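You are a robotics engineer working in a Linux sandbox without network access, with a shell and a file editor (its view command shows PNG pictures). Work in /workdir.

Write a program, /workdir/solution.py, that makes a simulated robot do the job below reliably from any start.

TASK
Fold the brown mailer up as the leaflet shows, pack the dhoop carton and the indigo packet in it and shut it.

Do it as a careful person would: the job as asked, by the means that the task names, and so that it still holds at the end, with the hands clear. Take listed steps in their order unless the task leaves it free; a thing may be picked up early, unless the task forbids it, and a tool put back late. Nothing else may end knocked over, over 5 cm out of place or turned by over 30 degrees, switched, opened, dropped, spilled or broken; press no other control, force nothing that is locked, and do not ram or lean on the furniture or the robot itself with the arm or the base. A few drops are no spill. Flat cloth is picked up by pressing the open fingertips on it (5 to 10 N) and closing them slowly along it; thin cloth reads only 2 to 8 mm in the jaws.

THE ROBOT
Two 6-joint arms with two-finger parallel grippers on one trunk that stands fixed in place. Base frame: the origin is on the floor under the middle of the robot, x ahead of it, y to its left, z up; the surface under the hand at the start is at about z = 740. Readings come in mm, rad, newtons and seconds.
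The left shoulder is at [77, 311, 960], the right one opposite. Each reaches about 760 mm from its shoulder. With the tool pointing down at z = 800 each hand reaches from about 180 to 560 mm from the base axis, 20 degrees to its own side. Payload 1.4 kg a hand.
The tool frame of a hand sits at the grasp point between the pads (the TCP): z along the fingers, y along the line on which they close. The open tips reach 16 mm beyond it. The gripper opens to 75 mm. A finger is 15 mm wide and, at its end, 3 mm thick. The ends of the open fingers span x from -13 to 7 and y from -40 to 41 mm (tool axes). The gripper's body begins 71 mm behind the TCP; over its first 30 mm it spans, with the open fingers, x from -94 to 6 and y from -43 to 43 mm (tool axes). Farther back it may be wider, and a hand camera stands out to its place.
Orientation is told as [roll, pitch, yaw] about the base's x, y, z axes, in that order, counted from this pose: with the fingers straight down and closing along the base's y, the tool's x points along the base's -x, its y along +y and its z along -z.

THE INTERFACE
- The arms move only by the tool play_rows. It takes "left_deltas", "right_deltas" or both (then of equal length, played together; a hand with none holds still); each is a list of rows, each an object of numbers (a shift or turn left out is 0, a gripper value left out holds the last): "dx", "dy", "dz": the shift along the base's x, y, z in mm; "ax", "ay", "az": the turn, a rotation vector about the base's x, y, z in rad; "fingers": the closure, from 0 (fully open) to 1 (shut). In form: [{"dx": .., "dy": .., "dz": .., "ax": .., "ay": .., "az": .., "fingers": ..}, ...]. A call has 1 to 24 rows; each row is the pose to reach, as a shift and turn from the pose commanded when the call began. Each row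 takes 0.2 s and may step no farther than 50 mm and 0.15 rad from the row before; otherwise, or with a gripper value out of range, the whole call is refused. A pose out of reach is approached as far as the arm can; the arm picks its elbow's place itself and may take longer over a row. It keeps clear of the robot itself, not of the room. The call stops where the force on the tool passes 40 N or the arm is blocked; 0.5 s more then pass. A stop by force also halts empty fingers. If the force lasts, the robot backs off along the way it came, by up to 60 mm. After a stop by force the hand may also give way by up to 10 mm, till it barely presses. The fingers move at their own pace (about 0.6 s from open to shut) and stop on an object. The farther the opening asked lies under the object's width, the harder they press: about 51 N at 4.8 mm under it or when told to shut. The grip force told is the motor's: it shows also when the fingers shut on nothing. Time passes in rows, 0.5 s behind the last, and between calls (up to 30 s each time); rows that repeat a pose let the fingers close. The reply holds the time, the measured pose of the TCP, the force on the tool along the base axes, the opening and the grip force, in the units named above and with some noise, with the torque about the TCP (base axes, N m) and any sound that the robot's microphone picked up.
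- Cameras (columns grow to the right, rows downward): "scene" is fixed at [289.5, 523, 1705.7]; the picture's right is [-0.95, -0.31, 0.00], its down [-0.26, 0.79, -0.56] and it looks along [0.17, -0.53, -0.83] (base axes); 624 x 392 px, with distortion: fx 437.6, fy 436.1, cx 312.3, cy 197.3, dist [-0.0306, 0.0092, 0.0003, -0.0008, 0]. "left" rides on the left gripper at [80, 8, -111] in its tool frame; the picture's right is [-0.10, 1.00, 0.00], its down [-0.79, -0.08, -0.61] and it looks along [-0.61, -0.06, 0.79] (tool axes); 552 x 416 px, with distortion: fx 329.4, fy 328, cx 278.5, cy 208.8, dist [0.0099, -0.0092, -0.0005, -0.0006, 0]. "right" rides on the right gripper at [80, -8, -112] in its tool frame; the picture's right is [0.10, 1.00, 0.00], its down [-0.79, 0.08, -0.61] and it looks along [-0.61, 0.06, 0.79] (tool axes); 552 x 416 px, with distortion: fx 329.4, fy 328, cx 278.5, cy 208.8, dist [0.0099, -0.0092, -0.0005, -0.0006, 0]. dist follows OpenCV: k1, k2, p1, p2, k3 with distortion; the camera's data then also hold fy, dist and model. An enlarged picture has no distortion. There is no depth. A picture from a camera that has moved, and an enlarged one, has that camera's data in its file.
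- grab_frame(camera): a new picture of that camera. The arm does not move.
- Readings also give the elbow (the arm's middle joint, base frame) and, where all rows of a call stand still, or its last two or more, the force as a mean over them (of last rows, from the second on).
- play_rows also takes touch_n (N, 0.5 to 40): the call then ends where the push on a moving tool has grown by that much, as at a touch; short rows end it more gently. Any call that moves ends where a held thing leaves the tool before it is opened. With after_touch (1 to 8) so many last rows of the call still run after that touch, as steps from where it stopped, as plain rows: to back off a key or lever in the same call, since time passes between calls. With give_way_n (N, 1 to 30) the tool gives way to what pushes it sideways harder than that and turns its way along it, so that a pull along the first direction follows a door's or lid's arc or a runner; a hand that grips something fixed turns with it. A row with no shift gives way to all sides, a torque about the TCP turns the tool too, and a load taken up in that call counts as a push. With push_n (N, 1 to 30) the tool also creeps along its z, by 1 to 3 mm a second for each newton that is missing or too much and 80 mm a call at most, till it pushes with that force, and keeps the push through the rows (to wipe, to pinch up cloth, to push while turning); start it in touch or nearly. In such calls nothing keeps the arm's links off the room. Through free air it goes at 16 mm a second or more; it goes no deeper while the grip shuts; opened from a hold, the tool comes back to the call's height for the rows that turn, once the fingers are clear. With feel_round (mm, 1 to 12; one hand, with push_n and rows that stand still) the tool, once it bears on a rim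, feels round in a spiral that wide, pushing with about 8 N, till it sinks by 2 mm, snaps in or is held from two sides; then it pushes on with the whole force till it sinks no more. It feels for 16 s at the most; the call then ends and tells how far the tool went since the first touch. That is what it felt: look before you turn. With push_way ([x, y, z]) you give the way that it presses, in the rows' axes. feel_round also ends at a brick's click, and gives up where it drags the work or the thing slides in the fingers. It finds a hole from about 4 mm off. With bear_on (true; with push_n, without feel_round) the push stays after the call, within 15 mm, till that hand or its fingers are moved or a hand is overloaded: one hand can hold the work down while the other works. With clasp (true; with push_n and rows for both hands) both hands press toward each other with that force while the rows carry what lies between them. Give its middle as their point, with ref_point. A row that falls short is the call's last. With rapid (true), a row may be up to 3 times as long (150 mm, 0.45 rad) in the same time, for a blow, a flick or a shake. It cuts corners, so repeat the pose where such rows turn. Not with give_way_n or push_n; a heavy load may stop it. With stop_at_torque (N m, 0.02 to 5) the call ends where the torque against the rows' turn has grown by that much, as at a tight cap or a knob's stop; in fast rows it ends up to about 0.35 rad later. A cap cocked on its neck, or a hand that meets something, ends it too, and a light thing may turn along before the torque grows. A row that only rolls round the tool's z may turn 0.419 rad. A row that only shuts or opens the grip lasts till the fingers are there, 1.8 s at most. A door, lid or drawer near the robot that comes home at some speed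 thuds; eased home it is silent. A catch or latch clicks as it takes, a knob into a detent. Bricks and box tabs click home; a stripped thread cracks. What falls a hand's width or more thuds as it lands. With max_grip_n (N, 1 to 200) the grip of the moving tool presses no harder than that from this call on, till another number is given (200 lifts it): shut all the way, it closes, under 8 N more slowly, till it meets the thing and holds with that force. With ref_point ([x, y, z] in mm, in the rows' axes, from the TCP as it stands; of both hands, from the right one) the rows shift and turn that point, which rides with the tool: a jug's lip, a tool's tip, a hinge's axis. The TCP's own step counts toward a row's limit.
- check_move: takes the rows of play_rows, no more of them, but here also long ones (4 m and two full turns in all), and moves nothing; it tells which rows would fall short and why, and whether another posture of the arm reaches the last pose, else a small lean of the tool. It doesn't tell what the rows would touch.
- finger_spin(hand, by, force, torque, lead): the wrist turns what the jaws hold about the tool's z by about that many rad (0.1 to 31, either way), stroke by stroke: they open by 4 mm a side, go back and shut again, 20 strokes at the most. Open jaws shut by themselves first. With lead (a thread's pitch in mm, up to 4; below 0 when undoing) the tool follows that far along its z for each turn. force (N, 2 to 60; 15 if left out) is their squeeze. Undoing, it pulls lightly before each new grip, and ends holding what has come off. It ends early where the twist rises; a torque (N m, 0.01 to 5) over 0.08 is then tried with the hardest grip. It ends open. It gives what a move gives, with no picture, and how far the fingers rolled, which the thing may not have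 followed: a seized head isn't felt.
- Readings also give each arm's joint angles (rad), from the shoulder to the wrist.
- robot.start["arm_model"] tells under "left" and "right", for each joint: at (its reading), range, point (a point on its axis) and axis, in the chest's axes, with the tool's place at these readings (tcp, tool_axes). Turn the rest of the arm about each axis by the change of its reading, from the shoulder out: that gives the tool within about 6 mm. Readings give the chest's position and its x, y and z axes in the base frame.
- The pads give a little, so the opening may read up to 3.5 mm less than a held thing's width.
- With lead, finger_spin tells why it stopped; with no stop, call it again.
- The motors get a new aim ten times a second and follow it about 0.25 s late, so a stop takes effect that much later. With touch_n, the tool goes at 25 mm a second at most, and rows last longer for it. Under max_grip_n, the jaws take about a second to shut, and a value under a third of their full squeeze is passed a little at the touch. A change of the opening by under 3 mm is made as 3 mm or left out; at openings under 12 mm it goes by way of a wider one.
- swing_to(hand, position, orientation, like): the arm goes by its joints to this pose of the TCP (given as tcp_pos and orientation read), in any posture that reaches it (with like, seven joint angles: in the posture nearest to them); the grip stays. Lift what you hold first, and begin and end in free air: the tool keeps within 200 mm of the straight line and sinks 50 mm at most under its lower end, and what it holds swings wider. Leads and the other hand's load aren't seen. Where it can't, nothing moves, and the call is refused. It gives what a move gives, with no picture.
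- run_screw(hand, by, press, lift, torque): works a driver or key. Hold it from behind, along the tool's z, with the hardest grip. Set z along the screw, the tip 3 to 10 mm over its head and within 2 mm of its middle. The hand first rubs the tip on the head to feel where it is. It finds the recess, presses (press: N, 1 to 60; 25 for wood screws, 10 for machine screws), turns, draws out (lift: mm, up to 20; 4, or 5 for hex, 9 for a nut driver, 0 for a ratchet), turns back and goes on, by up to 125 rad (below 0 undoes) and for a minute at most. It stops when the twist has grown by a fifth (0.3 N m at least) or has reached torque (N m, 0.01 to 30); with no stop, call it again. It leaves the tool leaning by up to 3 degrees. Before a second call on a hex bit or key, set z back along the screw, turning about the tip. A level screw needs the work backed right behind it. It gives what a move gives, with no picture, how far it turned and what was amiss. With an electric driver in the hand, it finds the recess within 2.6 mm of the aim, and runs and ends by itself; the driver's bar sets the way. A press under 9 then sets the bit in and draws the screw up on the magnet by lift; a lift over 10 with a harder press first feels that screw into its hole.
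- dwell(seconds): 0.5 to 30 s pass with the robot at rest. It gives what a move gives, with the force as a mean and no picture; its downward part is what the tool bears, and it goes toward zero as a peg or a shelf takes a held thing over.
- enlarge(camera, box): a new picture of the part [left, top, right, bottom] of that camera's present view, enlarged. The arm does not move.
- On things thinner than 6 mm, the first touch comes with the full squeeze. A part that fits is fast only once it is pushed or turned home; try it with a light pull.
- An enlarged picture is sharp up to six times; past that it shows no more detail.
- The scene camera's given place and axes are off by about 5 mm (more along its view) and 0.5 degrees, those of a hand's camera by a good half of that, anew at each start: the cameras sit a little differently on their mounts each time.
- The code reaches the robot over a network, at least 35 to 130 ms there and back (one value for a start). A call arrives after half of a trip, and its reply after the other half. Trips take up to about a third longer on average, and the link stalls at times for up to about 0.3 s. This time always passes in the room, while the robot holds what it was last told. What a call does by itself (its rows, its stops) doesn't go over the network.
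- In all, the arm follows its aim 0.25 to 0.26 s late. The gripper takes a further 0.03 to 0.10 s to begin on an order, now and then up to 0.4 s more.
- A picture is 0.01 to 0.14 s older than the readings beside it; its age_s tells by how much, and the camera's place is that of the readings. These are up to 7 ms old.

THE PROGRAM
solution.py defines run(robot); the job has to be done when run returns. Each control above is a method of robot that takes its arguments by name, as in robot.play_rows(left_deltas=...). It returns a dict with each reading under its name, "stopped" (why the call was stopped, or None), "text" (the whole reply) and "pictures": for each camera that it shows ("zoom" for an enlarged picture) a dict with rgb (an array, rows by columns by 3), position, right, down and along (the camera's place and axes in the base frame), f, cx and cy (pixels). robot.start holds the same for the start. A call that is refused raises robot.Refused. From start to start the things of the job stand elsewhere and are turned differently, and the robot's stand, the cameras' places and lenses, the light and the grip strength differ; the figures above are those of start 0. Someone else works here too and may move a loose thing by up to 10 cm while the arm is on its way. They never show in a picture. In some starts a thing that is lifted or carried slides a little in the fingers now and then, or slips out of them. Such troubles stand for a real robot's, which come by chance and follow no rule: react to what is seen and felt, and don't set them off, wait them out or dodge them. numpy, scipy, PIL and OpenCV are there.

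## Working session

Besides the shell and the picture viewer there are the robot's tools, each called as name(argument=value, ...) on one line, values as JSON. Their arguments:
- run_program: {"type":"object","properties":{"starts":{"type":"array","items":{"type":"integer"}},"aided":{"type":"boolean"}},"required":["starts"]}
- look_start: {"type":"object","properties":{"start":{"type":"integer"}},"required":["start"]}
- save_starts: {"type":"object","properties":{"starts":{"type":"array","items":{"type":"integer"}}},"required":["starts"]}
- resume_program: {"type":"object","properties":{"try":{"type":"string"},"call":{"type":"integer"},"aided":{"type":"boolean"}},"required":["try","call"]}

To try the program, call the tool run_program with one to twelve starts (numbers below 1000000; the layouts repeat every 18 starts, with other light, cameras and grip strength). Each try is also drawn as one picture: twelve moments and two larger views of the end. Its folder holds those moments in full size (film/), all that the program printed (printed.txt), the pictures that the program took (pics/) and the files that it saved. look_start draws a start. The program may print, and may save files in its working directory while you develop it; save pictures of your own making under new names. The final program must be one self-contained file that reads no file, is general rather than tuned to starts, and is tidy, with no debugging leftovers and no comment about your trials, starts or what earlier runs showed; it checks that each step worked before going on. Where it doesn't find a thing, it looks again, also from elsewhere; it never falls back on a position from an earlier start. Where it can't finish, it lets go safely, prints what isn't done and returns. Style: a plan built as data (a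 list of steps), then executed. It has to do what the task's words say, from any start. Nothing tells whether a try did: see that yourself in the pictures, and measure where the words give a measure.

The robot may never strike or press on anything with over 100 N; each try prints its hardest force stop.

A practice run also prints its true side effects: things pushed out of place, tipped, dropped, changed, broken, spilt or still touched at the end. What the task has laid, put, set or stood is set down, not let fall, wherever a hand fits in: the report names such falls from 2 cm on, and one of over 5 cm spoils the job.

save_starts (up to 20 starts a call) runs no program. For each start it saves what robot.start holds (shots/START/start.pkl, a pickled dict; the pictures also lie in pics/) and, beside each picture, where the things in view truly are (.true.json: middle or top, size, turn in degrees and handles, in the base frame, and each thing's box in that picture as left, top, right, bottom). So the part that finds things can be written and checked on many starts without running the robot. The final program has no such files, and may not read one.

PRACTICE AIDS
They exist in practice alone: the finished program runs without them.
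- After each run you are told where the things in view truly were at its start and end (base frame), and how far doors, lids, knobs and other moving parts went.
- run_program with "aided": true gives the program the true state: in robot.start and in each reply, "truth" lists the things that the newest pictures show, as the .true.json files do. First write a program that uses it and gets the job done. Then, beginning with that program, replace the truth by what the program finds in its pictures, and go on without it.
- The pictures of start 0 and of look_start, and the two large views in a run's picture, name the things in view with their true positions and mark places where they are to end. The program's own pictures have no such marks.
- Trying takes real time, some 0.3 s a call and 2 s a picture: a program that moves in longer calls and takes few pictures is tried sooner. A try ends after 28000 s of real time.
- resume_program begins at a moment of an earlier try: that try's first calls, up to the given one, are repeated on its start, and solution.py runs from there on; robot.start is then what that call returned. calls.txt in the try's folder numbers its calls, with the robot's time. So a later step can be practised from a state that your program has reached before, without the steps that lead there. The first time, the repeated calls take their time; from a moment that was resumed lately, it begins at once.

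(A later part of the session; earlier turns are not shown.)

run_program(starts=[27,28,29,30,31,32], aided=true)

```text
start 27: the program ran to its end; ended at 905 s after 477 calls; force stops 0; side effects: none; picture: runs/088_start27/film.png
truly, at the start (base frame, mm): brown mailer middle [350.0, 30.0, 741.0], turned -109.0 degrees; dhoop carton middle [233.0, 365.0, 749.0], turned 153.0 degrees; brown mailer inside top [354.0, 29.0, 743.0], turned -109.0 degrees; indigo packet middle [222.0, -254.0, 751.0], turned 40.0 degrees; brown mailer left front ear middle [305.0, 168.0, 741.0], turned to -0.0 degrees (shut 90.0, open 0.0); brown mailer left wall top middle [403.0, 183.0, 741.0], turned to 0.0 degrees (shut 90.0, open 0.0); brown mailer left outer wall middle [391.0, 149.0, 741.0], turned to -0.0 degrees (shut 90.0, open 0.0); brown mailer left inner wall middle [415.0, 216.0, 741.0], turned to 0.0 degrees (shut 90.0, open 0.0); brown mailer left back ear middle [470.0, 110.0, 741.0], turned to 0.0 degrees (shut 90.0, open 0.0); brown mailer front wall middle [266.0, 59.0, 741.0], turned to 0.0 degrees (shut 90.0, open 0.0); brown mailer right front ear middle [229.0, -50.0, 741.0], turned to -0.0 degrees (shut 90.0, open 0.0); brown mailer right outer wall middle [308.0, -89.0, 741.0], turned to -0.0 degrees (shut 90.0, open 0.0); brown mailer right wall top middle [297.0, -123.0, 741.0], turned to 0.0 degrees (shut 90.0, open 0.0); brown mailer right inner wall middle [285.0, -156.0, 741.0], turned to 0.0 degrees (shut 90.0, open 0.0); brown mailer back wall middle [434.0, 1.0, 741.0], turned to -0.0 degrees (shut 90.0, open 0.0); brown mailer right back ear middle [395.0, -107.0, 741.0], turned to 0.0 degrees (shut 90.0, open 0.0)
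truly, at the end (base frame, mm): brown mailer middle [449.0, -5.0, 741.0], turned -85.0 degrees; brown mailer left wall top middle [441.0, 85.0, 806.0], turned to 90.5 degrees (shut 90.0, open 0.0); brown mailer right wall top middle [456.0, -95.0, 806.0], turned to 92.9 degrees (shut 90.0, open 0.0); brown mailer left lid wing middle [443.0, 71.0, 781.0], turned to 103.3 degrees (shut 90.0, open 0.0); brown mailer right lid wing middle [456.0, -81.0, 781.0], turned to 103.1 degrees (shut 90.0, open 0.0); brown mailer lid middle [449.0, -5.0, 804.0], turned to 91.3 degrees (shut 90.0, open 0.0); brown mailer left outer wall middle [440.0, 88.0, 774.0], turned to 89.6 degrees (shut 90.0, open 0.0); brown mailer left inner wall middle [441.0, 81.0, 774.0], turned to 88.8 degrees (shut 90.0, open 0.0); brown mailer right front ear middle [425.0, -98.0, 773.0], turned to 89.5 degrees (shut 90.0, open 0.0); brown mailer right outer wall middle [457.0, -98.0, 774.0], turned to 89.6 degrees (shut 90.0, open 0.0); brown mailer right inner wall middle [456.0, -91.0, 774.0], turned to 86.4 degrees (shut 90.0, open 0.0); brown mailer front wall middle [392.0, -10.0, 774.0], turned to 89.2 degrees (shut 90.0, open 0.0); brown mailer tuck flap middle [395.0, -10.0, 773.0], turned to 88.3 degrees (shut 90.0, open 0.0); brown mailer back wall middle [504.0, 0.0, 774.0], turned to 91.1 degrees (shut 90.0, open 0.0); mailer leaflet middle [743.0, -83.0, 873.0], turned -89.0 degrees
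truly, parts that move: brown mailer left front ear turns from 90 (shut) to 0 (open) degrees: -0 at the start, -6.4 to 145 on the way, 89.5 at the end; brown mailer left wall top turns from 90 (shut) to 0 (open) degrees: 0 at the start, 0 to 95.4 on the way, 90.5 at the end; brown mailer left outer wall turns from 90 (shut) to 0 (open) degrees: -0 at the start, -3.7 to 90.4 on the way, 89.6 at the end; brown mailer left inner wall turns from 90 (shut) to 0 (open) degrees: 0 at the start, 0 to 106.8 on the way, 88.8 at the end; brown mailer left back ear turns from 90 (shut) to 0 (open) degrees: 0 at the start, -15.4 to 145 on the way, 89.5 at the end; brown mailer front wall turns from 90 (shut) to 0 (open) degrees: 0 at the start, -1.3 to 139.2 on the way, 89.2 at the end; brown mailer right front ear turns from 90 (shut) to 0 (open) degrees: -0 at the start, -6.4 to 145.2 on the way, 89.5 at the end; brown mailer right outer wall turns from 90 (shut) to 0 (open) degrees: -0 at the start, -3.8 to 90.4 on the way, 89.6 at the end

start 28: the program ran to its end; ended at 695 s after 392 calls; force stops 0; side effects: none; picture: runs/088_start28/film.png
truly, at the start (base frame, mm): brown mailer middle [333.0, -95.0, 741.0], turned -120.0 degrees; dhoop carton middle [526.0, 168.0, 749.0], turned -130.0 degrees; brown mailer inside top [337.0, -97.0, 743.0], turned -120.0 degrees; indigo packet middle [453.0, -432.0, 751.0], turned 76.0 degrees; brown mailer left front ear middle [315.0, 48.0, 741.0], turned to -0.0 degrees (shut 90.0, open 0.0); brown mailer front wall middle [257.0, -51.0, 741.0], turned to 0.0 degrees (shut 90.0, open 0.0); brown mailer left outer wall middle [396.0, 14.0, 741.0], turned to -0.0 degrees (shut 90.0, open 0.0); brown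 mailer left wall top middle [414.0, 45.0, 741.0], turned to 0.0 degrees (shut 90.0, open 0.0); brown mailer left inner wall middle [432.0, 75.0, 741.0], turned to 0.0 degrees (shut 90.0, open 0.0); brown mailer right front ear middle [200.0, -151.0, 741.0], turned to -0.0 degrees (shut 90.0, open 0.0); brown mailer left back ear middle [467.0, -40.0, 741.0], turned to 0.0 degrees (shut 90.0, open 0.0); brown mailer back wall middle [411.0, -140.0, 741.0], turned to -0.0 degrees (shut 90.0, open 0.0); brown mailer right inner wall middle [235.0, -266.0, 741.0], turned to 0.0 degrees (shut 90.0, open 0.0); brown mailer right outer wall middle [270.0, -205.0, 741.0], turned to -0.0 degrees (shut 90.0, open 0.0); brown mailer right wall top middle [252.0, -236.0, 741.0], turned to 0.0 degrees (shut 90.0, open 0.0); brown mailer right back ear middle [352.0, -239.0, 741.0], turned to 0.0 degrees (shut 90.0, open 0.0)
truly, at the end (base frame, mm): brown mailer middle [364.0, -58.0, 742.0], turned -83.0 degrees; dhoop carton middle [526.0, 168.0, 749.0], turned -130.0 degrees; brown mailer inside top [368.0, -57.0, 743.0], turned -83.0 degrees; indigo packet middle [453.0, -432.0, 751.0], turned 76.0 degrees; brown mailer right back ear middle [411.0, -144.0, 776.0], turned to 86.1 degrees (shut 90.0, open 0.0); brown mailer right front ear middle [339.0, -153.0, 775.0], turned to 87.2 degrees (shut 90.0, open 0.0); brown mailer right lid wing middle [485.0, -150.0, 841.0], turned to -1.4 degrees (shut 90.0, open 0.0); brown mailer back wall middle [425.0, -50.0, 774.0], turned to 80.7 degrees (shut 90.0, open 0.0); brown mailer right outer wall middle [379.0, -183.0, 742.0], turned to -0.0 degrees (shut 90.0, open 0.0); brown mailer lid middle [472.0, -45.0, 841.0], turned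 to -40.2 degrees (shut 90.0, open 0.0); brown mailer right wall top middle [383.0, -219.0, 742.0], turned to 0.9 degrees (shut 90.0, open 0.0); brown mailer front wall middle [304.0, -65.0, 773.0], turned to 83.0 degrees (shut 90.0, open 0.0); brown mailer right inner wall middle [387.0, -247.0, 761.0], turned to 37.0 degrees (shut 90.0, open 0.0); brown mailer tuck flap middle [535.0, -37.0, 896.0], turned to 0.0 degrees (shut 90.0, open 0.0); brown mailer left back ear middle [389.0, 37.0, 776.0], turned to 86.3 degrees (shut 90.0, open 0.0); brown mailer left inner wall middle [351.0, 45.0, 809.0], turned to 73.7 degrees (shut 90.0, open 0.0)
truly, parts that move: brown mailer left front ear turns from 90 (shut) to 0 (open) degrees: -0 at the start, -6 to 144.2 on the way, 86 at the end; brown mailer front wall turns from 90 (shut) to 0 (open) degrees: 0 at the start, -1.4 to 138.9 on the way, 83 at the end; brown mailer left outer wall turns from 90 (shut) to 0 (open) degrees: -0 at the start, -5.7 to 90.4 on the way, 68 at the end; brown mailer left wall top turns from 90 (shut) to 0 (open) degrees: 0 at the start, -0.4 to 72.8 on the way, 34.1 at the end; brown mailer left inner wall turns from 90 (shut) to 0 (open) degrees: 0 at the start, 0 to 132.9 on the way, 73.7 at the end; brown mailer right front ear turns from 90 (shut) to 0 (open) degrees: -0 at the start, -6 to 146 on the way, 87.2 at the end; brown mailer left back ear turns from 90 (shut) to 0 (open) degrees: 0 at the start, -23.9 to 145 on the way, 86.3 at the end; brown mailer back wall turns from 90 (shut) to 0 (open) degrees: -0 at the start, -0.3 to 146.4 on the way, 80.7 at the end

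start 29: the program ran to its end; ended at 201 s after 133 calls; force stops 0; side effects: none; picture: runs/088_start29/film.png
truly, at the start (base frame, mm): brown mailer middle [275.0, -99.0, 741.0], turned -75.0 degrees; dhoop carton middle [391.0, 204.0, 749.0], turned -109.0 degrees; brown mailer inside top [278.0, -98.0, 743.0], turned -75.0 degrees; indigo packet middle [533.0, -332.0, 751.0], turned 0.0 degrees; brown mailer left outer wall middle [241.0, 22.0, 741.0], turned to -0.0 degrees (shut 90.0, open 0.0); brown mailer left wall top middle [232.0, 57.0, 741.0], turned to 0.0 degrees (shut 90.0, open 0.0); brown mailer left back ear middle [329.0, 35.0, 741.0], turned to 0.0 degrees (shut 90.0, open 0.0); brown mailer left inner wall middle [222.0, 91.0, 741.0], turned to 0.0 degrees (shut 90.0, open 0.0); brown mailer left front ear middle [160.0, -11.0, 741.0], turned to -0.0 degrees (shut 90.0, open 0.0); brown mailer left lid wing middle [417.0, 50.0, 741.0], turned to 0.0 degrees (shut 90.0, open 0.0); brown mailer back wall middle [361.0, -75.0, 741.0], turned to -0.0 degrees (shut 90.0, open 0.0); brown mailer front wall middle [189.0, -123.0, 741.0], turned to 0.0 degrees (shut 90.0, open 0.0); brown mailer lid middle [445.0, -52.0, 741.0], turned to -0.0 degrees (shut 90.0, open 0.0); brown mailer right back ear middle [389.0, -187.0, 741.0], turned to 0.0 degrees (shut 90.0, open 0.0); brown mailer right inner wall middle [327.0, -289.0, 741.0], turned to 0.0 degrees (shut 90.0, open 0.0); brown mailer tuck flap middle [525.0, -30.0, 741.0], turned to -0.0 degrees (shut 90.0, open 0.0)
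truly, at the end (base frame, mm): brown mailer middle [293.0, -57.0, 742.0], turned -89.0 degrees; dhoop carton middle [481.0, 189.0, 749.0], turned -109.0 degrees; brown mailer inside top [297.0, -57.0, 743.0], turned -89.0 degrees; indigo packet middle [533.0, -332.0, 751.0], turned 0.0 degrees; brown mailer right inner wall middle [295.0, -248.0, 761.0], turned to 31.2 degrees (shut 90.0, open 0.0); brown mailer left inner wall middle [290.0, 136.0, 759.0], turned to 27.7 degrees (shut 90.0, open 0.0); brown mailer right wall top middle [295.0, -219.0, 743.0], turned to 2.2 degrees (shut 90.0, open 0.0); brown mailer left wall top middle [291.0, 105.0, 743.0], turned to 2.0 degrees (shut 90.0, open 0.0); brown mailer right outer wall middle [294.0, -183.0, 742.0], turned to 0.7 degrees (shut 90.0, open 0.0); brown mailer left outer wall middle [291.0, 69.0, 742.0], turned to 0.8 degrees (shut 90.0, open 0.0); brown mailer right front ear middle [207.0, -173.0, 742.0], turned to 0.2 degrees (shut 90.0, open 0.0); brown mailer left front ear middle [204.0, 57.0, 742.0], turned to 0.0 degrees (shut 90.0, open 0.0); brown mailer right back ear middle [382.0, -171.0, 742.0], turned to 0.1 degrees (shut 90.0, open 0.0); brown mailer left back ear middle [379.0, 59.0, 742.0], turned to 0.0 degrees (shut 90.0, open 0.0); brown mailer right lid wing middle [471.0, -161.0, 742.0], turned to 0.0 degrees (shut 90.0, open 0.0); brown mailer front wall middle [204.0, -58.0, 742.0], turned to 0.0 degrees (shut 90.0, open 0.0)
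truly, parts that move: brown mailer left outer wall turns from 90 (shut) to 0 (open) degrees: -0 at the start, -0 to 0.8 on the way, 0.8 at the end; brown mailer left wall top turns from 90 (shut) to 0 (open) degrees: 0 at the start, -0.4 to 9.8 on the way, 2 at the end; brown mailer left back ear turns from 90 (shut) to 0 (open) degrees: 0 at the start, 0 to 0 on the way, 0 at the end; brown mailer left inner wall turns from 90 (shut) to 0 (open) degrees: 0 at the start, 0 to 54.7 on the way, 27.7 at the end; brown mailer left front ear turns from 90 (shut) to 0 (open) degrees: -0 at the start, -0 to -0 on the way, 0 at the end; brown mailer left lid wing turns from 90 (shut) to 0 (open) degrees: 0 at the start, 0 to 0 on the way, 0 at the end; brown mailer back wall turns from 90 (shut) to 0 (open) degrees: -0 at the start, -0 to -0 on the way, -0 at the end; brown mailer front wall turns from 90 (shut) to 0 (open) degrees: 0 at the start, 0 to 0 on the way, 0 at the end

start 30: the program ran to its end; ended at 271 s after 200 calls; force stops 0; side effects: none; picture: runs/088_start30/film.png
truly, at the start (base frame, mm): brown mailer middle [395.0, 157.0, 741.0], turned -59.0 degrees; dhoop carton middle [453.0, 440.0, 749.0], turned -148.0 degrees; brown mailer inside top [398.0, 159.0, 743.0], turned -59.0 degrees; indigo packet middle [617.0, -163.0, 751.0], turned -72.0 degrees; brown mailer left inner wall middle [293.0, 326.0, 741.0], turned to 0.0 degrees (shut 90.0, open 0.0); brown mailer left wall top middle [311.0, 296.0, 741.0], turned to 0.0 degrees (shut 90.0, open 0.0); brown mailer left back ear middle [410.0, 301.0, 741.0], turned to 0.0 degrees (shut 90.0, open 0.0); brown mailer left outer wall middle [330.0, 265.0, 741.0],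 turned to -0.0 degrees (shut 90.0, open 0.0); brown mailer left lid wing middle [491.0, 339.0, 741.0], turned to 0.0 degrees (shut 90.0, open 0.0); brown mailer left front ear middle [260.0, 211.0, 741.0], turned to -0.0 degrees (shut 90.0, open 0.0); yellow t-shirt middle [444.0, -760.0, 742.0], its own corners (two of the hem, then the upper outer ends) [[239.0, -911.0, 742.0], [240.0, -610.0, 743.0], [546.0, -530.0, 743.0], [546.0, -991.0, 743.0]], the middle of its top edge [625.0, -760.0, 742.0], 100% lying open
truly, at the end (base frame, mm): brown mailer middle [395.0, 157.0, 741.0], turned -59.0 degrees; dhoop carton middle [453.0, 440.0, 749.0], turned -148.0 degrees; brown mailer inside top [398.0, 159.0, 743.0], turned -59.0 degrees; indigo packet middle [617.0, -163.0, 751.0], turned -72.0 degrees; brown mailer left inner wall middle [293.0, 326.0, 741.0], turned to 0.0 degrees (shut 90.0, open 0.0); brown mailer left wall top middle [311.0, 296.0, 741.0], turned to 0.0 degrees (shut 90.0, open 0.0); brown mailer left back ear middle [410.0, 301.0, 741.0], turned to 0.0 degrees (shut 90.0, open 0.0); brown mailer left outer wall middle [330.0, 265.0, 741.0], turned to -0.0 degrees (shut 90.0, open 0.0); brown mailer left lid wing middle [491.0, 339.0, 741.0], turned to 0.0 degrees (shut 90.0, open 0.0); brown mailer left front ear middle [260.0, 211.0, 741.0], turned to -0.0 degrees (shut 90.0, open 0.0); brown mailer back wall middle [471.0, 203.0, 741.0], turned to -0.0 degrees (shut 90.0, open 0.0); brown mailer right front ear middle [379.0, 14.0, 741.0], turned to -0.0 degrees (shut 90.0, open 0.0); brown mailer lid middle [546.0, 249.0, 741.0], turned to -0.0 degrees (shut 90.0, open 0.0); brown mailer front wall middle [319.0, 112.0, 741.0], turned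 to 0.0 degrees (shut 90.0, open 0.0); brown mailer tuck flap middle [617.0, 292.0, 741.0], turned to -0.0 degrees (shut 90.0, open 0.0); brown mailer right inner wall middle [497.0, -11.0, 741.0], turned to 0.0 degrees (shut 90.0, open 0.0)
truly, parts that move: brown mailer left inner wall turns from 90 (shut) to 0 (open) degrees: 0 at the start, 0 to 0 on the way, 0 at the end; brown mailer left wall top turns from 90 (shut) to 0 (open) degrees: 0 at the start, 0 to 0 on the way, 0 at the end; brown mailer left back ear turns from 90 (shut) to 0 (open) degrees: 0 at the start, 0 to 0 on the way, 0 at the end; brown mailer left outer wall turns from 90 (shut) to 0 (open) degrees: -0 at the start, -0 to -0 on the way, -0 at the end; brown mailer left lid wing turns from 90 (shut) to 0 (open) degrees: 0 at the start, 0 to 0 on the way, 0 at the end; brown mailer left front ear turns from 90 (shut) to 0 (open) degrees: -0 at the start, -0 to -0 on the way, -0 at the end; brown mailer front wall turns from 90 (shut) to 0 (open) degrees: 0 at the start, 0 to 0 on the way, 0 at the end; brown mailer right front ear turns from 90 (shut) to 0 (open) degrees: -0 at the start, -0 to -0 on the way, -0 at the end

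start 31: the program ran to its end; ended at 849 s after 426 calls; force stops 0; side effects: none; picture: runs/088_start31/film.png
truly, at the start (base frame, mm): brown mailer middle [398.0, 63.0, 741.0], turned -79.0 degrees; dhoop carton middle [610.0, 297.0, 749.0], turned -57.0 degrees; brown mailer inside top [402.0, 63.0, 743.0], turned -79.0 degrees; indigo packet middle [539.0, -246.0, 751.0], turned -125.0 degrees; brown mailer left inner wall middle [360.0, 256.0, 741.0], turned to 0.0 degrees (shut 90.0, open 0.0); brown mailer left wall top middle [367.0, 221.0, 741.0], turned to 0.0 degrees (shut 90.0, open 0.0); brown mailer right inner wall middle [437.0, -131.0, 741.0], turned to 0.0 degrees (shut 90.0, open 0.0); brown mailer left outer wall middle [374.0, 186.0, 741.0], turned to -0.0 degrees (shut 90.0, open 0.0); yellow t-shirt middle [494.0, -760.0, 742.0], its own corners (two of the hem, then the upper outer ends) [[289.0, -911.0, 742.0], [290.0, -610.0, 743.0], [596.0, -530.0, 743.0], [596.0, -991.0, 743.0]], the middle of its top edge [675.0, -760.0, 742.0], 100% lying open; brown mailer right wall top middle [430.0, -96.0, 741.0], turned to 0.0 degrees (shut 90.0, open 0.0); brown mailer right front ear middle [335.0, -67.0, 741.0], turned to -0.0 degrees (shut 90.0, open 0.0); brown mailer left back ear middle [462.0, 193.0, 741.0], turned to 0.0 degrees (shut 90.0, open 0.0); brown mailer left front ear middle [290.0, 158.0, 741.0], turned to -0.0 degrees (shut 90.0, open 0.0)
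truly, at the end (base frame, mm): brown mailer middle [444.0, 8.0, 741.0], turned -81.0 degrees; brown mailer left wall top middle [431.0, 97.0, 806.0], turned to 91.6 degrees (shut 90.0, open 0.0); brown mailer right wall top middle [458.0, -81.0, 806.0], turned to 93.0 degrees (shut 90.0, open 0.0); brown mailer left lid wing middle [434.0, 84.0, 781.0], turned to 103.3 degrees (shut 90.0, open 0.0); brown mailer lid middle [445.0, 8.0, 804.0], turned to 91.4 degrees (shut 90.0, open 0.0); brown mailer left inner wall middle [431.0, 93.0, 774.0], turned to 87.8 degrees (shut 90.0, open 0.0); brown mailer left outer wall middle [430.0, 100.0, 774.0], turned to 89.6 degrees (shut 90.0, open 0.0); brown mailer right lid wing middle [457.0, -68.0, 781.0], turned to 103.0 degrees (shut 90.0, open 0.0); brown mailer left front ear middle [399.0, 92.0, 773.0], turned to 89.5 degrees (shut 90.0, open 0.0); brown mailer right front ear middle [426.0, -86.0, 773.0], turned to 89.5 degrees (shut 90.0, open 0.0); brown mailer right outer wall middle [458.0, -85.0, 774.0], turned to 89.6 degrees (shut 90.0, open 0.0); brown mailer right inner wall middle [457.0, -78.0, 774.0], turned to 86.4 degrees (shut 90.0, open 0.0); brown mailer front wall middle [388.0, -1.0, 774.0], turned to 89.3 degrees (shut 90.0, open 0.0); brown mailer tuck flap middle [391.0, 0.0, 773.0], turned to 88.2 degrees (shut 90.0, open 0.0); brown mailer back wall middle [500.0, 16.0, 774.0], turned to 91.0 degrees (shut 90.0, open 0.0); mailer leaflet middle [820.0, 130.0, 873.0], turned -85.0 degrees
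truly, parts that move: brown mailer left inner wall turns from 90 (shut) to 0 (open) degrees: 0 at the start, 0 to 107.4 on the way, 87.8 at the end; brown mailer left wall top turns from 90 (shut) to 0 (open) degrees: 0 at the start, 0 to 94.2 on the way, 91.6 at the end; brown mailer right inner wall turns from 90 (shut) to 0 (open) degrees: 0 at the start, 0 to 106.7 on the way, 86.4 at the end; brown mailer left outer wall turns from 90 (shut) to 0 (open) degrees: -0 at the start, -5 to 90.4 on the way, 89.6 at the end; brown mailer right wall top turns from 90 (shut) to 0 (open) degrees: 0 at the start, -0.9 to 94.2 on the way, 93 at the end; brown mailer right front ear turns from 90 (shut) to 0 (open) degrees: -0 at the start, -6.5 to 144.9 on the way, 89.5 at the end; brown mailer left back ear turns from 90 (shut) to 0 (open) degrees: 0 at the start, -13.8 to 144.4 on the way, 89.5 at the end; brown mailer left front ear turns from 90 (shut) to 0 (open) degrees: -0 at the start, -6.5 to 145.6 on the way, 89.5 at the end

start 32: the program ran to its end; ended at 862 s after 447 calls; force stops 0; side effects: none; picture: runs/088_start32/film.png
truly, at the start (base frame, mm): brown mailer middle [315.0, 0.0, 741.0], turned -69.0 degrees; dhoop carton middle [534.0, 259.0, 749.0], turned -6.0 degrees; brown mailer inside top [319.0, 1.0, 743.0], turned -69.0 degrees; indigo packet middle [491.0, -297.0, 751.0], turned -77.0 degrees; brown mailer left outer wall middle [270.0, 118.0, 741.0], turned to -0.0 degrees (shut 90.0, open 0.0); brown mailer left back ear middle [356.0, 139.0, 741.0], turned to 0.0 degrees (shut 90.0, open 0.0); brown mailer left wall top middle [257.0, 151.0, 741.0], turned to 0.0 degrees (shut 90.0, open 0.0); brown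 mailer left inner wall middle [245.0, 184.0, 741.0], turned to 0.0 degrees (shut 90.0, open 0.0); brown mailer back wall middle [399.0, 32.0, 741.0], turned to -0.0 degrees (shut 90.0, open 0.0); brown mailer left front ear middle [192.0, 76.0, 741.0], turned to -0.0 degrees (shut 90.0, open 0.0); brown mailer left lid wing middle [442.0, 162.0, 741.0], turned to 0.0 degrees (shut 90.0, open 0.0); brown mailer front wall middle [232.0, -32.0, 741.0], turned to 0.0 degrees (shut 90.0, open 0.0); brown mailer lid middle [480.0, 63.0, 741.0], turned to -0.0 degrees (shut 90.0, open 0.0); brown mailer right back ear middle [438.0, -76.0, 741.0], turned to 0.0 degrees (shut 90.0, open 0.0); brown mailer right outer wall middle [360.0, -118.0, 741.0], turned to -0.0 degrees (shut 90.0, open 0.0); brown mailer tuck flap middle [558.0, 93.0, 741.0], turned to -0.0 degrees (shut 90.0, open 0.0)
truly, at the end (base frame, mm): brown mailer middle [448.0, -7.0, 741.0], turned -83.0 degrees; brown mailer left wall top middle [437.0, 83.0, 807.0], turned to 90.3 degrees (shut 90.0, open 0.0); brown mailer right wall top middle [459.0, -96.0, 806.0], turned to 93.0 degrees (shut 90.0, open 0.0); brown mailer left lid wing middle [440.0, 69.0, 781.0], turned to 103.3 degrees (shut 90.0, open 0.0); brown mailer right lid wing middle [459.0, -82.0, 781.0], turned to 103.1 degrees (shut 90.0, open 0.0); brown mailer left outer wall middle [437.0, 86.0, 774.0], turned to 89.6 degrees (shut 90.0, open 0.0); brown mailer left inner wall middle [437.0, 79.0, 774.0], turned to 89.0 degrees (shut 90.0, open 0.0); brown mailer lid middle [448.0, -7.0, 804.0], turned to 91.3 degrees (shut 90.0, open 0.0); brown mailer right front ear middle [428.0, -100.0, 773.0], turned to 89.5 degrees (shut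 90.0, open 0.0); brown mailer left front ear middle [405.0, 79.0, 773.0], turned to 89.5 degrees (shut 90.0, open 0.0); brown mailer right outer wall middle [460.0, -99.0, 774.0], turned to 89.6 degrees (shut 90.0, open 0.0); brown mailer right inner wall middle [459.0, -92.0, 774.0], turned to 86.3 degrees (shut 90.0, open 0.0); brown mailer front wall middle [392.0, -14.0, 774.0], turned to 89.3 degrees (shut 90.0, open 0.0); brown mailer tuck flap middle [395.0, -13.0, 773.0], turned to 88.3 degrees (shut 90.0, open 0.0); brown mailer back wall middle [504.0, 0.0, 774.0], turned to 91.1 degrees (shut 90.0, open 0.0); mailer leaflet middle [769.0, -29.0, 873.0], turned -89.0 degrees
truly, parts that move: brown mailer left outer wall turns from 90 (shut) to 0 (open) degrees: -0 at the start, -4.7 to 90.5 on the way, 89.6 at the end; brown mailer left back ear turns from 90 (shut) to 0 (open) degrees: 0 at the start, -23.8 to 145.8 on the way, 89.5 at the end; brown mailer left wall top turns from 90 (shut) to 0 (open) degrees: 0 at the start, -2.1 to 97.6 on the way, 90.3 at the end; brown mailer left inner wall turns from 90 (shut) to 0 (open) degrees: 0 at the start, 0 to 109.8 on the way, 89 at the end; brown mailer back wall turns from 90 (shut) to 0 (open) degrees: -0 at the start, -0 to 146.4 on the way, 91.1 at the end; brown mailer left front ear turns from 90 (shut) to 0 (open) degrees: -0 at the start, -6.4 to 144.7 on the way, 89.5 at the end; brown mailer left lid wing turns from 90 (shut) to 0 (open) degrees: 0 at the start, -1.8 to 172 on the way, 103.3 at the end; brown mailer front wall turns from 90 (shut) to 0 (open) degrees: 0 at the start, -1.3 to 139.2 on the way, 89.3 at the end
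```

```bash
cd /workdir && ./rep 088; cat src/g_survey.py
```

```text
088_start27 shut the lid call 436 t=839 real 1461 end real 1582
   @58 !! see that the dhoop carton is out of the way: the left hand holds 0.2 mm
   last 477 shut_lid q0.83 n456 err[1.9 -1.8 -0.4] 448,-5,-0 y5.1 p0 r-0 F=89 L=91 T=88 lw=103(-3) lt=90 li=89(-3) rw=103(-3) rt=93(-4) ri=86(+10)
088_start28 fold the left side wall call 199 t=406 real 689 end real 1312
   @57 !! raise the side flaps: the right hand could not get to its aim
   @250 !! fold the left side wall: the tabs did not click home
   @313 !! fold the left side wall: the left hand could not get to its aim
   @363 !! fold the left side wall: the right hand could not get to its aim
   @392 !! Not done: fold the left side wall; fold the right side wall; bring the mailer to the middle; pack the dhoop carton; pack the indigo packet; fold the wings; shut the li
   last 310 fold_side/hold_walls_upright q0.75 n311 err[-3.6 1.9 -0.9] 393,-47,-0 y7.4 p-0 r-0 F=84(+6) B=86 L=-40(-3) lfe=86(+13) lw=-1(+7) lt=39 li=74(+43)(-5) rw=-1(+10) rt=1(+10) ri=37(-11)
088_start29 crease the back wall call 84 t=135 real 145 end real 199
   @87 !! crease the back wall: the left hand could not get to its aim
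   @101 !! crease the back wall: the right hand could not get to its aim
   @126 !! crease the back wall: the hands do not get on
   @127 !! Not done: crease the back wall; fold up the front wall; fold up the back wall; fold in the left back ear; fold in the left front ear; fold in the right back ear; fold 
   last 113 take_stock q0.94 n344 err[-0.7 -0.4 -0.1] 293,-57,0 y0.6 p-0 r-0 lfe=0(+3) lo=1 lt=2 li=28(-3) rfe=0(+3) ro=1 rt=2 ri=31(-5)
088_start30 see that the dhoop carton is out of the way call 38 t=69 real 62 end real 260
   @86 !! see that the dhoop carton is out of the way: the dhoop carton is not to be seen
   @141 !! see that the dhoop carton is out of the way: the dhoop carton is not to be seen
   @196 !! see that the dhoop carton is out of the way: the dhoop carton is not to be seen
   @196 !! Not done: see that the dhoop carton is out of the way; see that the indigo packet is out of the way; raise the side flaps; bring the blank to the work place; crease th
   last 148 take_stock q0.96 n341 err[-0.6 1.4 0.1] 394,157,-0 y31.1 p0 r-0 ri=0(+3)
088_start31 shut the lid call 387 t=780 real 1434 end real 1566
   @174 !! fold in the right front ear: the right hand holds 0.0 mm
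   last 426 shut_lid q0.78 n525 err[3.8 -1.5 0.2] 444,8,-0 y8.6 p0 r-0 F=89(-3) L=91(-6) lw=103 lt=92 li=88 rw=103(-3) rt=93(-7) ri=86
088_start32 shut the lid call 409 t=797 real 1426 end real 1551
   @345 !! pack the indigo packet: the right hand holds 9.7 mm
   last 447 shut_lid q0.83 n382 err[2.0 -0.1 0.5] 448,-7,-0 y7.0 p0 r0 F=89 L=91(-4)(-4) lw=103(+3) lt=90(-3) li=89(+14) rw=103 rt=93(-3) ri=86(+4)
# ---------------------------------------------------------------------------------------------------
# Steps: finding the blank
# ---------------------------------------------------------------------------------------------------

def sight_blank(job, side, blank):
    """Looks at the flat blank with one camera, whose pose may be far off. None if it doesn't show well."""
    view = job.eyes.view(side)
    for reach in (0, 200):
        start = scan_table([view], blank, reach) if reach else blank
        shape, _ = search_shape([view], start, start, dict(x=30, y=30, yaw=8), (16, 8, 4, 2))
        fitted = copy(view)
        fit = fit_edges([fitted], shape, shape, {}, (30, 30, 30, 0.1, 0.1, 0.1))
        if fit.quality > 0.7 and fit.seen.sum() > 60:
            return Sighting(side, view.joints, fitted, shape, fit.information)
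    return None


def varied_lookouts(arm, side, blank, count):
    """Easy lookouts on the blank whose postures differ as much as can be."""
    far = blank.outline()[:, 0].max()
    choices = []
    for lean, ahead, spin in product((0, 25, 50), (-20, 5, 30), (-70, -25, 20, 65, 110)):
        aim = lookout(side, blank.point('floor', 20, 40 * SIDES[side]), 300, lean, ahead, spin)
        x, _, z = apply(aim.pose, np.vstack(hand_parts(WIDEST))).T
        if z.min() > TABLE + 75 and x.max() < far - 30 and arm.room(aim) > 12:
            choices.append((aim, arm.posture_for(aim)[0]))
    chosen = choices[:1]
    while len(chosen) < min(count, len(choices)):
        chosen.append(max(choices, key=lambda a: min(np.linalg.norm(a[1] - b[1]) for b in chosen)))
    return [aim for aim, _ in sorted(chosen, key=lambda choice: choice[1][5])]


def stand_by(side):
    return Aim(vec(330, 400 * SIDES[side], TABLE + 210), hand_turn(side), WIDEST)


def calibrate(job):
    """Finds the blank, and from many views of it the true angles of the joints and places of the cameras."""
    hands, blank, sightings = job.hands, job.box, []
    for side in SIDES:
        for y in (0, 150, -150):
            hands.travel({side: lookout(side, vec(blank['x'], blank['y'] + y, TABLE), 400),
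                          OTHER[side]: stand_by(OTHER[side])})
            if sighting := sight_blank(job, side, blank):
                break
        else:
            raise Trouble('the blank is not to be seen')
        blank = sighting.blank
        sightings.append(sighting)
        for aim in varied_lookouts(hands.arms[side], side, blank, 8):
            hands.travel({side: aim}, rest=3)
            sightings += filter(None, [sight_blank(job, side, blank)])
        hands.travel({side: stand_by(side)})
    arms, mounts, job.box, errors = solve_calibration(hands.arms, job.eyes.told, sightings)
    agreeing = [each.side for each, error in zip(sightings, errors) if error < 7]
    if min(map(agreeing.count, SIDES)) < 6 or len(agreeing) < len(sightings) - 2:
        raise Trouble('the views of the blank do not agree')
    hands.arms, job.eyes.mounts = arms, mounts
    x = job.box.outline()[:, 0]
    job.room, job.lane = (x.min(), x.max()), min(0, job.box['y'] / 2)
```

```bash
cd /workdir && cat src/e_items.py src/j_pack.py
```

```text
# ---------------------------------------------------------------------------------------------------
# Seeing the things to be packed
# ---------------------------------------------------------------------------------------------------

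@dataclass(frozen=True)
class Item:
    name: str
    size: tuple
    side: str          # where to look for it first
    colours: tuple     # of its wrapper, strong and bleached: the least saturation, and the range of hues

    @property
    def widths(self):
        """The least and the greatest opening of jaws that hold it."""
        return self.size[1] - 6, self.size[1] + 4

    def corners(self, place):
        length, width, height = self.size
        return apply(place, corners((-length / 2, length / 2), (-width / 2, width / 2), (0, height)))

    def footprint(self, place):
        return apply(place, corners(*(np.linspace(-span / 2, span / 2, 7) for span in self.size[:2]), (0,)))


DHOOP = Item('dhoop carton', (95, 45, 18), 'left', ((0.52, (5, 27)), (0.35, (5, 25)), (0.16, (2, 24))))
INDIGO = Item('indigo packet', (70, 50, 22), 'right', ((0.28, (205, 260)), (0.15, (212, 260))))
COMPASS = np.array([(cos(angle), sin(angle)) for angle in range(0, 360, 10)])


def lying(x, y, yaw, level=TABLE):
    return pose(about(Z, yaw), (x, y, level))


def bare_table(view):
    """Where the view shows the plain grey of the table."""
    _, saturation, value = np.moveaxis(cv2.cvtColor(cv2.blur(view.rgb, (3, 3)), cv2.COLOR_RGB2HSV), 2, 0)
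    grey = (saturation < 0.2) & (view.hidden == 0)
    return (grey & (value > 0.4 * np.median(value[grey]))).astype(np.float32)


def coloured(view, least, hues):
    hue, saturation, value = np.moveaxis(cv2.cvtColor(view.rgb, cv2.COLOR_RGB2HSV), 2, 0)
    mask = (hue > hues[0]) & (hue < hues[1]) & (saturation > least) & (value > 20) & (view.hidden == 0)
    return cv2.morphologyEx(mask.astype(np.uint8), cv2.MORPH_OPEN, np.ones((3, 3)))


def wrapper_outlines(view, item):
    """Patches of an item's colour. Glare may bleach it, and a label may cut it in two."""
    for colour in item.colours:
        patches = cv2.findContours(coloured(view, *colour), cv2.RETR_EXTERNAL, cv2.CHAIN_APPROX_NONE)[0]
        patches = sorted((patch[:, 0] for patch in patches if len(patch) > 25), key=len, reverse=True)[:10]
        yield from map(np.vstack, combinations_with_replacement(patches, 2))


def share_inside(view, item, box):
    """How much of an item's wrapper shows through the mailer's open top, as a share of its upper face."""
    rows, columns = np.nonzero(coloured(view, *item.colours[1]))
    u, v, _ = apply(np.linalg.inv(box.ground), view.on_level(np.column_stack([columns, rows]), TABLE + 65)).T
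    pixel = view.project(apply(box.ground, [(0, 0, 30)]))[1][0] / view.focal[0]
    return np.sum((np.abs(u) < 50) & (np.abs(v) < 80)) * pixel ** 2 / (item.size[0] * item.size[1])


def find_in_view(view, item, level):
    """The pose of an item that lies flat at the height `level` and shows whole in the view, or None."""
    best, least = None, 1.6
    for pixels in wrapper_outlines(view, item):
        spots = view.on_level(pixels, level + item.size[2] / 2)[:, :2]
        (x, y), sides, angle = cv2.minAreaRect(spots.astype(np.float32))
        if not (0.75 < max(sides) / item.size[0] < 1.6 and 0.75 < min(sides) / item.size[1] < 1.9):
            continue
        extents = (pixels @ COMPASS.T).max(axis=0)

        def errors(values):
            """The last value is by how many pixels blur has shrunk the coloured patch."""
            model, depth = view.project(item.corners(lying(*values[:3], level)))
            gaps = np.r_[(model @ COMPASS.T).max(axis=0) - extents - values[3], 2 * (values[3] - 2.5)]
            return gaps * depth.mean() / view.focal[0]

        for yaw in (angle, angle + 90):
            fit = least_squares(errors, (x, y, yaw, 3))
            if (error := np.sqrt(np.mean(fit.fun ** 2))) < least:
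                best, least = lying(*fit.x[:3], level), error
    return best


# ---------------------------------------------------------------------------------------------------
# Steps: the things to be packed
# ---------------------------------------------------------------------------------------------------

GENTLE = 8       # the grip on an item
HOVER = 120      # the distance from which an item is looked at before and after it is handled
PLAIN_GRASPS = [(flip, ahead, 0) for ahead in (15, 0, 30, 45) for flip in (0, 180)]
SKEW_GRASPS = [(flip, ahead, lean) for lean in (0, 10, -10, 20, -20) for ahead in (0, 15, 30, -15, -30) for flip in (0, 180)]


def by_sides(place, grasp, opening=None, rise=0):
    """The aim that has an item's long sides between the fingertips."""
    flip, ahead, lean = grasp
    turn = place[:3, :3] @ about(Z, flip) @ about(X, lean) @ about(Y, -ahead) @ DOWN
    return Aim(apply(place, (0, 0, 7 + rise)), turn, opening, contact=(0, 0, TIP))


def way_to_item(place, grasp):
    return [by_sides(place, grasp, WIDEST).backed(distance) for distance in (HOVER, 0)]


def turned_like(place, other):
    """The same place of an item, with its ends named so that they point as in another."""
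    return place if place[:3, 0] @ other[:3, 0] > 0 else place @ pose(about(Z, 180))


def nearer_hand(job, point):
    return 'left' if point[1] > job.lane else 'right'


def easy_to_pack(job, place):
    arm = job.hands.arms[nearer_hand(job, place[:3, 3])]
    return any(min(map(arm.room, way_to_item(place, grasp))) > 4 for grasp in PLAIN_GRASPS)


def clearance(job, points):
    """How far some points stay from where the blank and the hands on it will be during the folding."""
    box, place = job.box, placed(job, 340)
    body, flaps, hands = (-128, 295, 148), (-64, 64, 236), (-50, 75, 275)       # least u, greatest u, greatest |v|
    zones = [(box, hands), (place, hands), (place.but(x=place['x'] + 45), hands)]
    zones += product(way_between(box, place), (body, flaps))
    gaps = []
    for shape, (near, far, wide) in zones:
        u, v, _ = apply(np.linalg.inv(shape.ground), points).T
        gaps.append(np.max([near - u, u - far, np.abs(v) - wide], axis=0).min(axis=0))
    return np.min(gaps, axis=0)


def look_at(job, spot):
    """A view of a spot on the table, from a camera that is clear of the shelf under the shoulders."""
    side = nearer_hand(job, spot)
    aims = [lookout(side, spot, *choice) for choice in product((380, 310), (10, 30, -10, -30), (10, 25, -10), (0, -50, 50))]
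    aims = [replace(aim, contact=aim.contact + 40 * X) for aim in aims]
    aims = [aim for aim in aims if apply(aim.pose, CAMERA)[0] > SHELF_FRONT + 25]
    job.hands.travel({side: job.hands.arms[side].easiest(aims, lambda aim: [aim]), OTHER[side]: stand_by(OTHER[side])})
    return job.eyes.view(side)


def spots_on(side):
    return [vec(x, y * SIDES[side], TABLE) for y in (300, 120) for x in (450, 520, 380, 590, 310, 240)]


def find_item(job, item):
    """Searches the table for an item, first where it was seen last."""
    last = [job.items[item][:3, 3]] if item in job.items else []
    for spot in last + spots_on(item.side) + spots_on(OTHER[item.side]):
        place = find_in_view(look_at(job, spot), item, TABLE)
        if place is not None and (np.abs(place[:3, 3] - spot) < (130, 300, 50)).all():
            job.items[item] = place
            return place
    raise Trouble(f'the {item.name} is not to be seen')


def pick_up(job, item, grasps):
    """Grips an item once a close look has shown that it still lies where it did. Returns hand and grasp."""
    hands = job.hands
    for _ in range(4):
        place = job.items[item]
        side = nearer_hand(job, place[:3, 3])
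        grasp = hands.arms[side].easiest(grasps, partial(way_to_item, place))
        hands.travel({side: way_to_item(place, grasp)[0], OTHER[side]: stand_by(OTHER[side])}, rest=3)
        seen = find_in_view(job.eyes.view(side), item, TABLE)
        if seen is None:
            seen = find_item(job, item)
        job.items[item] = seen = turned_like(seen, place)
        if np.abs(item.corners(seen) - item.corners(place)).max() < 20:
            break
    else:
        raise Trouble(f'the {item.name} does not show in one place')
    aim = by_sides(seen, grasp, WIDEST)
    hands.move({side: [aim.backed(45)]}, rest=0)
    hands.move({side: [aim]}, step=15, rest=2)
    hands.insist(side, aim)
    hands.pinch([side], *item.widths, GENTLE)
    job.load = item, side, grasp
    return side, grasp


def put_down(job, place):
    """Lowers the carried item to `place`, and draws the fingers up along it."""
    hands, (item, side, grasp) = job.hands, job.load
    hands.move({side: [by_sides(place, grasp, rise=12)]}, step=20, rest=2)
    hands.check_grip([side], *item.widths)
    hands.move({side: [by_sides(place, grasp)]}, step=6, rest=2)
    hands.insist(side, by_sides(place, grasp), within=1.5)
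    job.load, job.items[item] = None, place
    hands.set_jaws([side], item.size[1] + 7, rest=2)
    hands.move({side: [by_sides(place, grasp, rise=rise) for rise in (25, 100)]}, step=20, rest=0)


def put_back(job):
    """Returns an item that is still in the hand to where it was taken from."""
    if job.load and job.hands.opening(job.load[1]) > job.load[0].widths[0]:
        item, side, grasp = job.load
        here = job.hands.here(side)
        job.hands.move({side: [here.shifted((TABLE + 125 - here.point[2]) * Z)]}, step=20, rest=0)
        job.hands.travel({side: by_sides(job.items[item], grasp, rise=100)})
        put_down(job, job.items[item])
    job.load = None


def free_places(job, item, side):
    """Places for an item on the bare table: first those out of the way, the nearest of them ahead."""
    here, grown = job.items[item], replace(item, size=np.add(item.size, 36))
    places = [pose(about(Z, turn) @ here[:3, :3], (x, job.lane + SIDES[side] * y, TABLE))
              for turn, x, y in product((0, 30, -30, 60, -60), range(300, 600, 15), range(180, 480, 15))]
    bare = np.zeros((len(places), 49))
    for spot in spots_on(side)[:3]:
        view = look_at(job, spot)
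        points = np.array([grown.footprint(place) for place in places])
        bare += sample(bare_table(view), view.project(points.reshape(-1, 3))[0].reshape(-1, 49, 2))
    footprints = np.array([item.footprint(place) for place in places])
    x = footprints[..., 0]
    usable = (bare.min(axis=1) > 0.5) & (x.min(axis=1) > job.room[0] + 20) & (x.max(axis=1) < job.room[1] + 10)
    merits = np.minimum(clearance(job, footprints), 20) - 0.03 * np.abs(footprints - item.footprint(here)).max(axis=(1, 2))
    return [places[index] for index in np.argsort(-merits) if usable[index] and merits[index] > -10]


def set_aside(job, item):
    """Moves an item to a better place, if it is in the way or hard to take and there is one."""
    hands, here = job.hands, find_item(job, item)
    if easy_to_pack(job, here) and clearance(job, item.footprint(here)) > 0:
        return
    places = free_places(job, item, nearer_hand(job, here[:3, 3]))
    if not places:
        return
    side, grasp = pick_up(job, item, PLAIN_GRASPS + SKEW_GRASPS)
    here = job.items[item]
    places = [turned_like(place, here) for place in places]
    place = next((place for place in places
                  if hands.arms[side].room(by_sides(place, grasp)) > 4 and easy_to_pack(job, place)), here)
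    hands.move({side: [by_sides(each, grasp, rise=22) for each in (here, place)]}, step=25, rest=0)
    put_down(job, place)
    find_item(job, item)


def lay_in(job, item):
    """Lays an item crosswise into the middle of the mailer, on top of what is there."""
    hands, level = job.hands, 2 * HALF_CARD + sum(each.size[2] for each in job.packed)
    if not easy_to_pack(job, find_item(job, item)):
        set_aside(job, item)
    side, grasp = pick_up(job, item, PLAIN_GRASPS)
    sign, other = SIDES[side], OTHER[side]

    def place():
        return job.box.ground @ pose(about(Z, grasp[0] - 90 * sign), level * Z)

    def carried(v, height):
        return by_sides(place(), grasp, rise=height - level).shifted(sign * v * job.box.ground[:3, 1])

    hands.move({side: [by_sides(job.items[item], grasp, rise=40)]}, step=20, rest=0)
    hands.check_grip([side], *item.widths)
    hands.travel({side: carried(225, 40), other: lookout(other, apply(job.box.ground, (10, 0, 30)))})
    job.look(sides=[other])
    hands.check_grip([side], *item.widths)
    hands.move({side: [carried(205, 86), carried(0, 86)], other: [stand_by(other)] * 2}, step=30, rest=2)
    hands.check_grip([side], *item.widths)
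    hands.insist(side, carried(0, 86), (1, 1, 0), within=2.5)
    put_down(job, place())


def lies_inside(job, item):
    """Looks into the mailer from one place after another, till an item shows there."""
    job.look_over()
    for ahead, side in product((-10, 15), SIDES):
        job.hands.travel({side: lookout(side, apply(job.box.ground, (0, 0, 30)), 320, 15, ahead),
                          OTHER[side]: stand_by(OTHER[side])})
        if share_inside(job.eyes.view(side), item, job.box) > 0.25:
            return True
    return False


def pack(job, item):
    if not (job.attempt and lies_inside(job, item)):
        lay_in(job, item)
        if not lies_inside(job, item):
            raise Trouble(f'the {item.name} is not in the mailer')
    job.packed.append(item)
```

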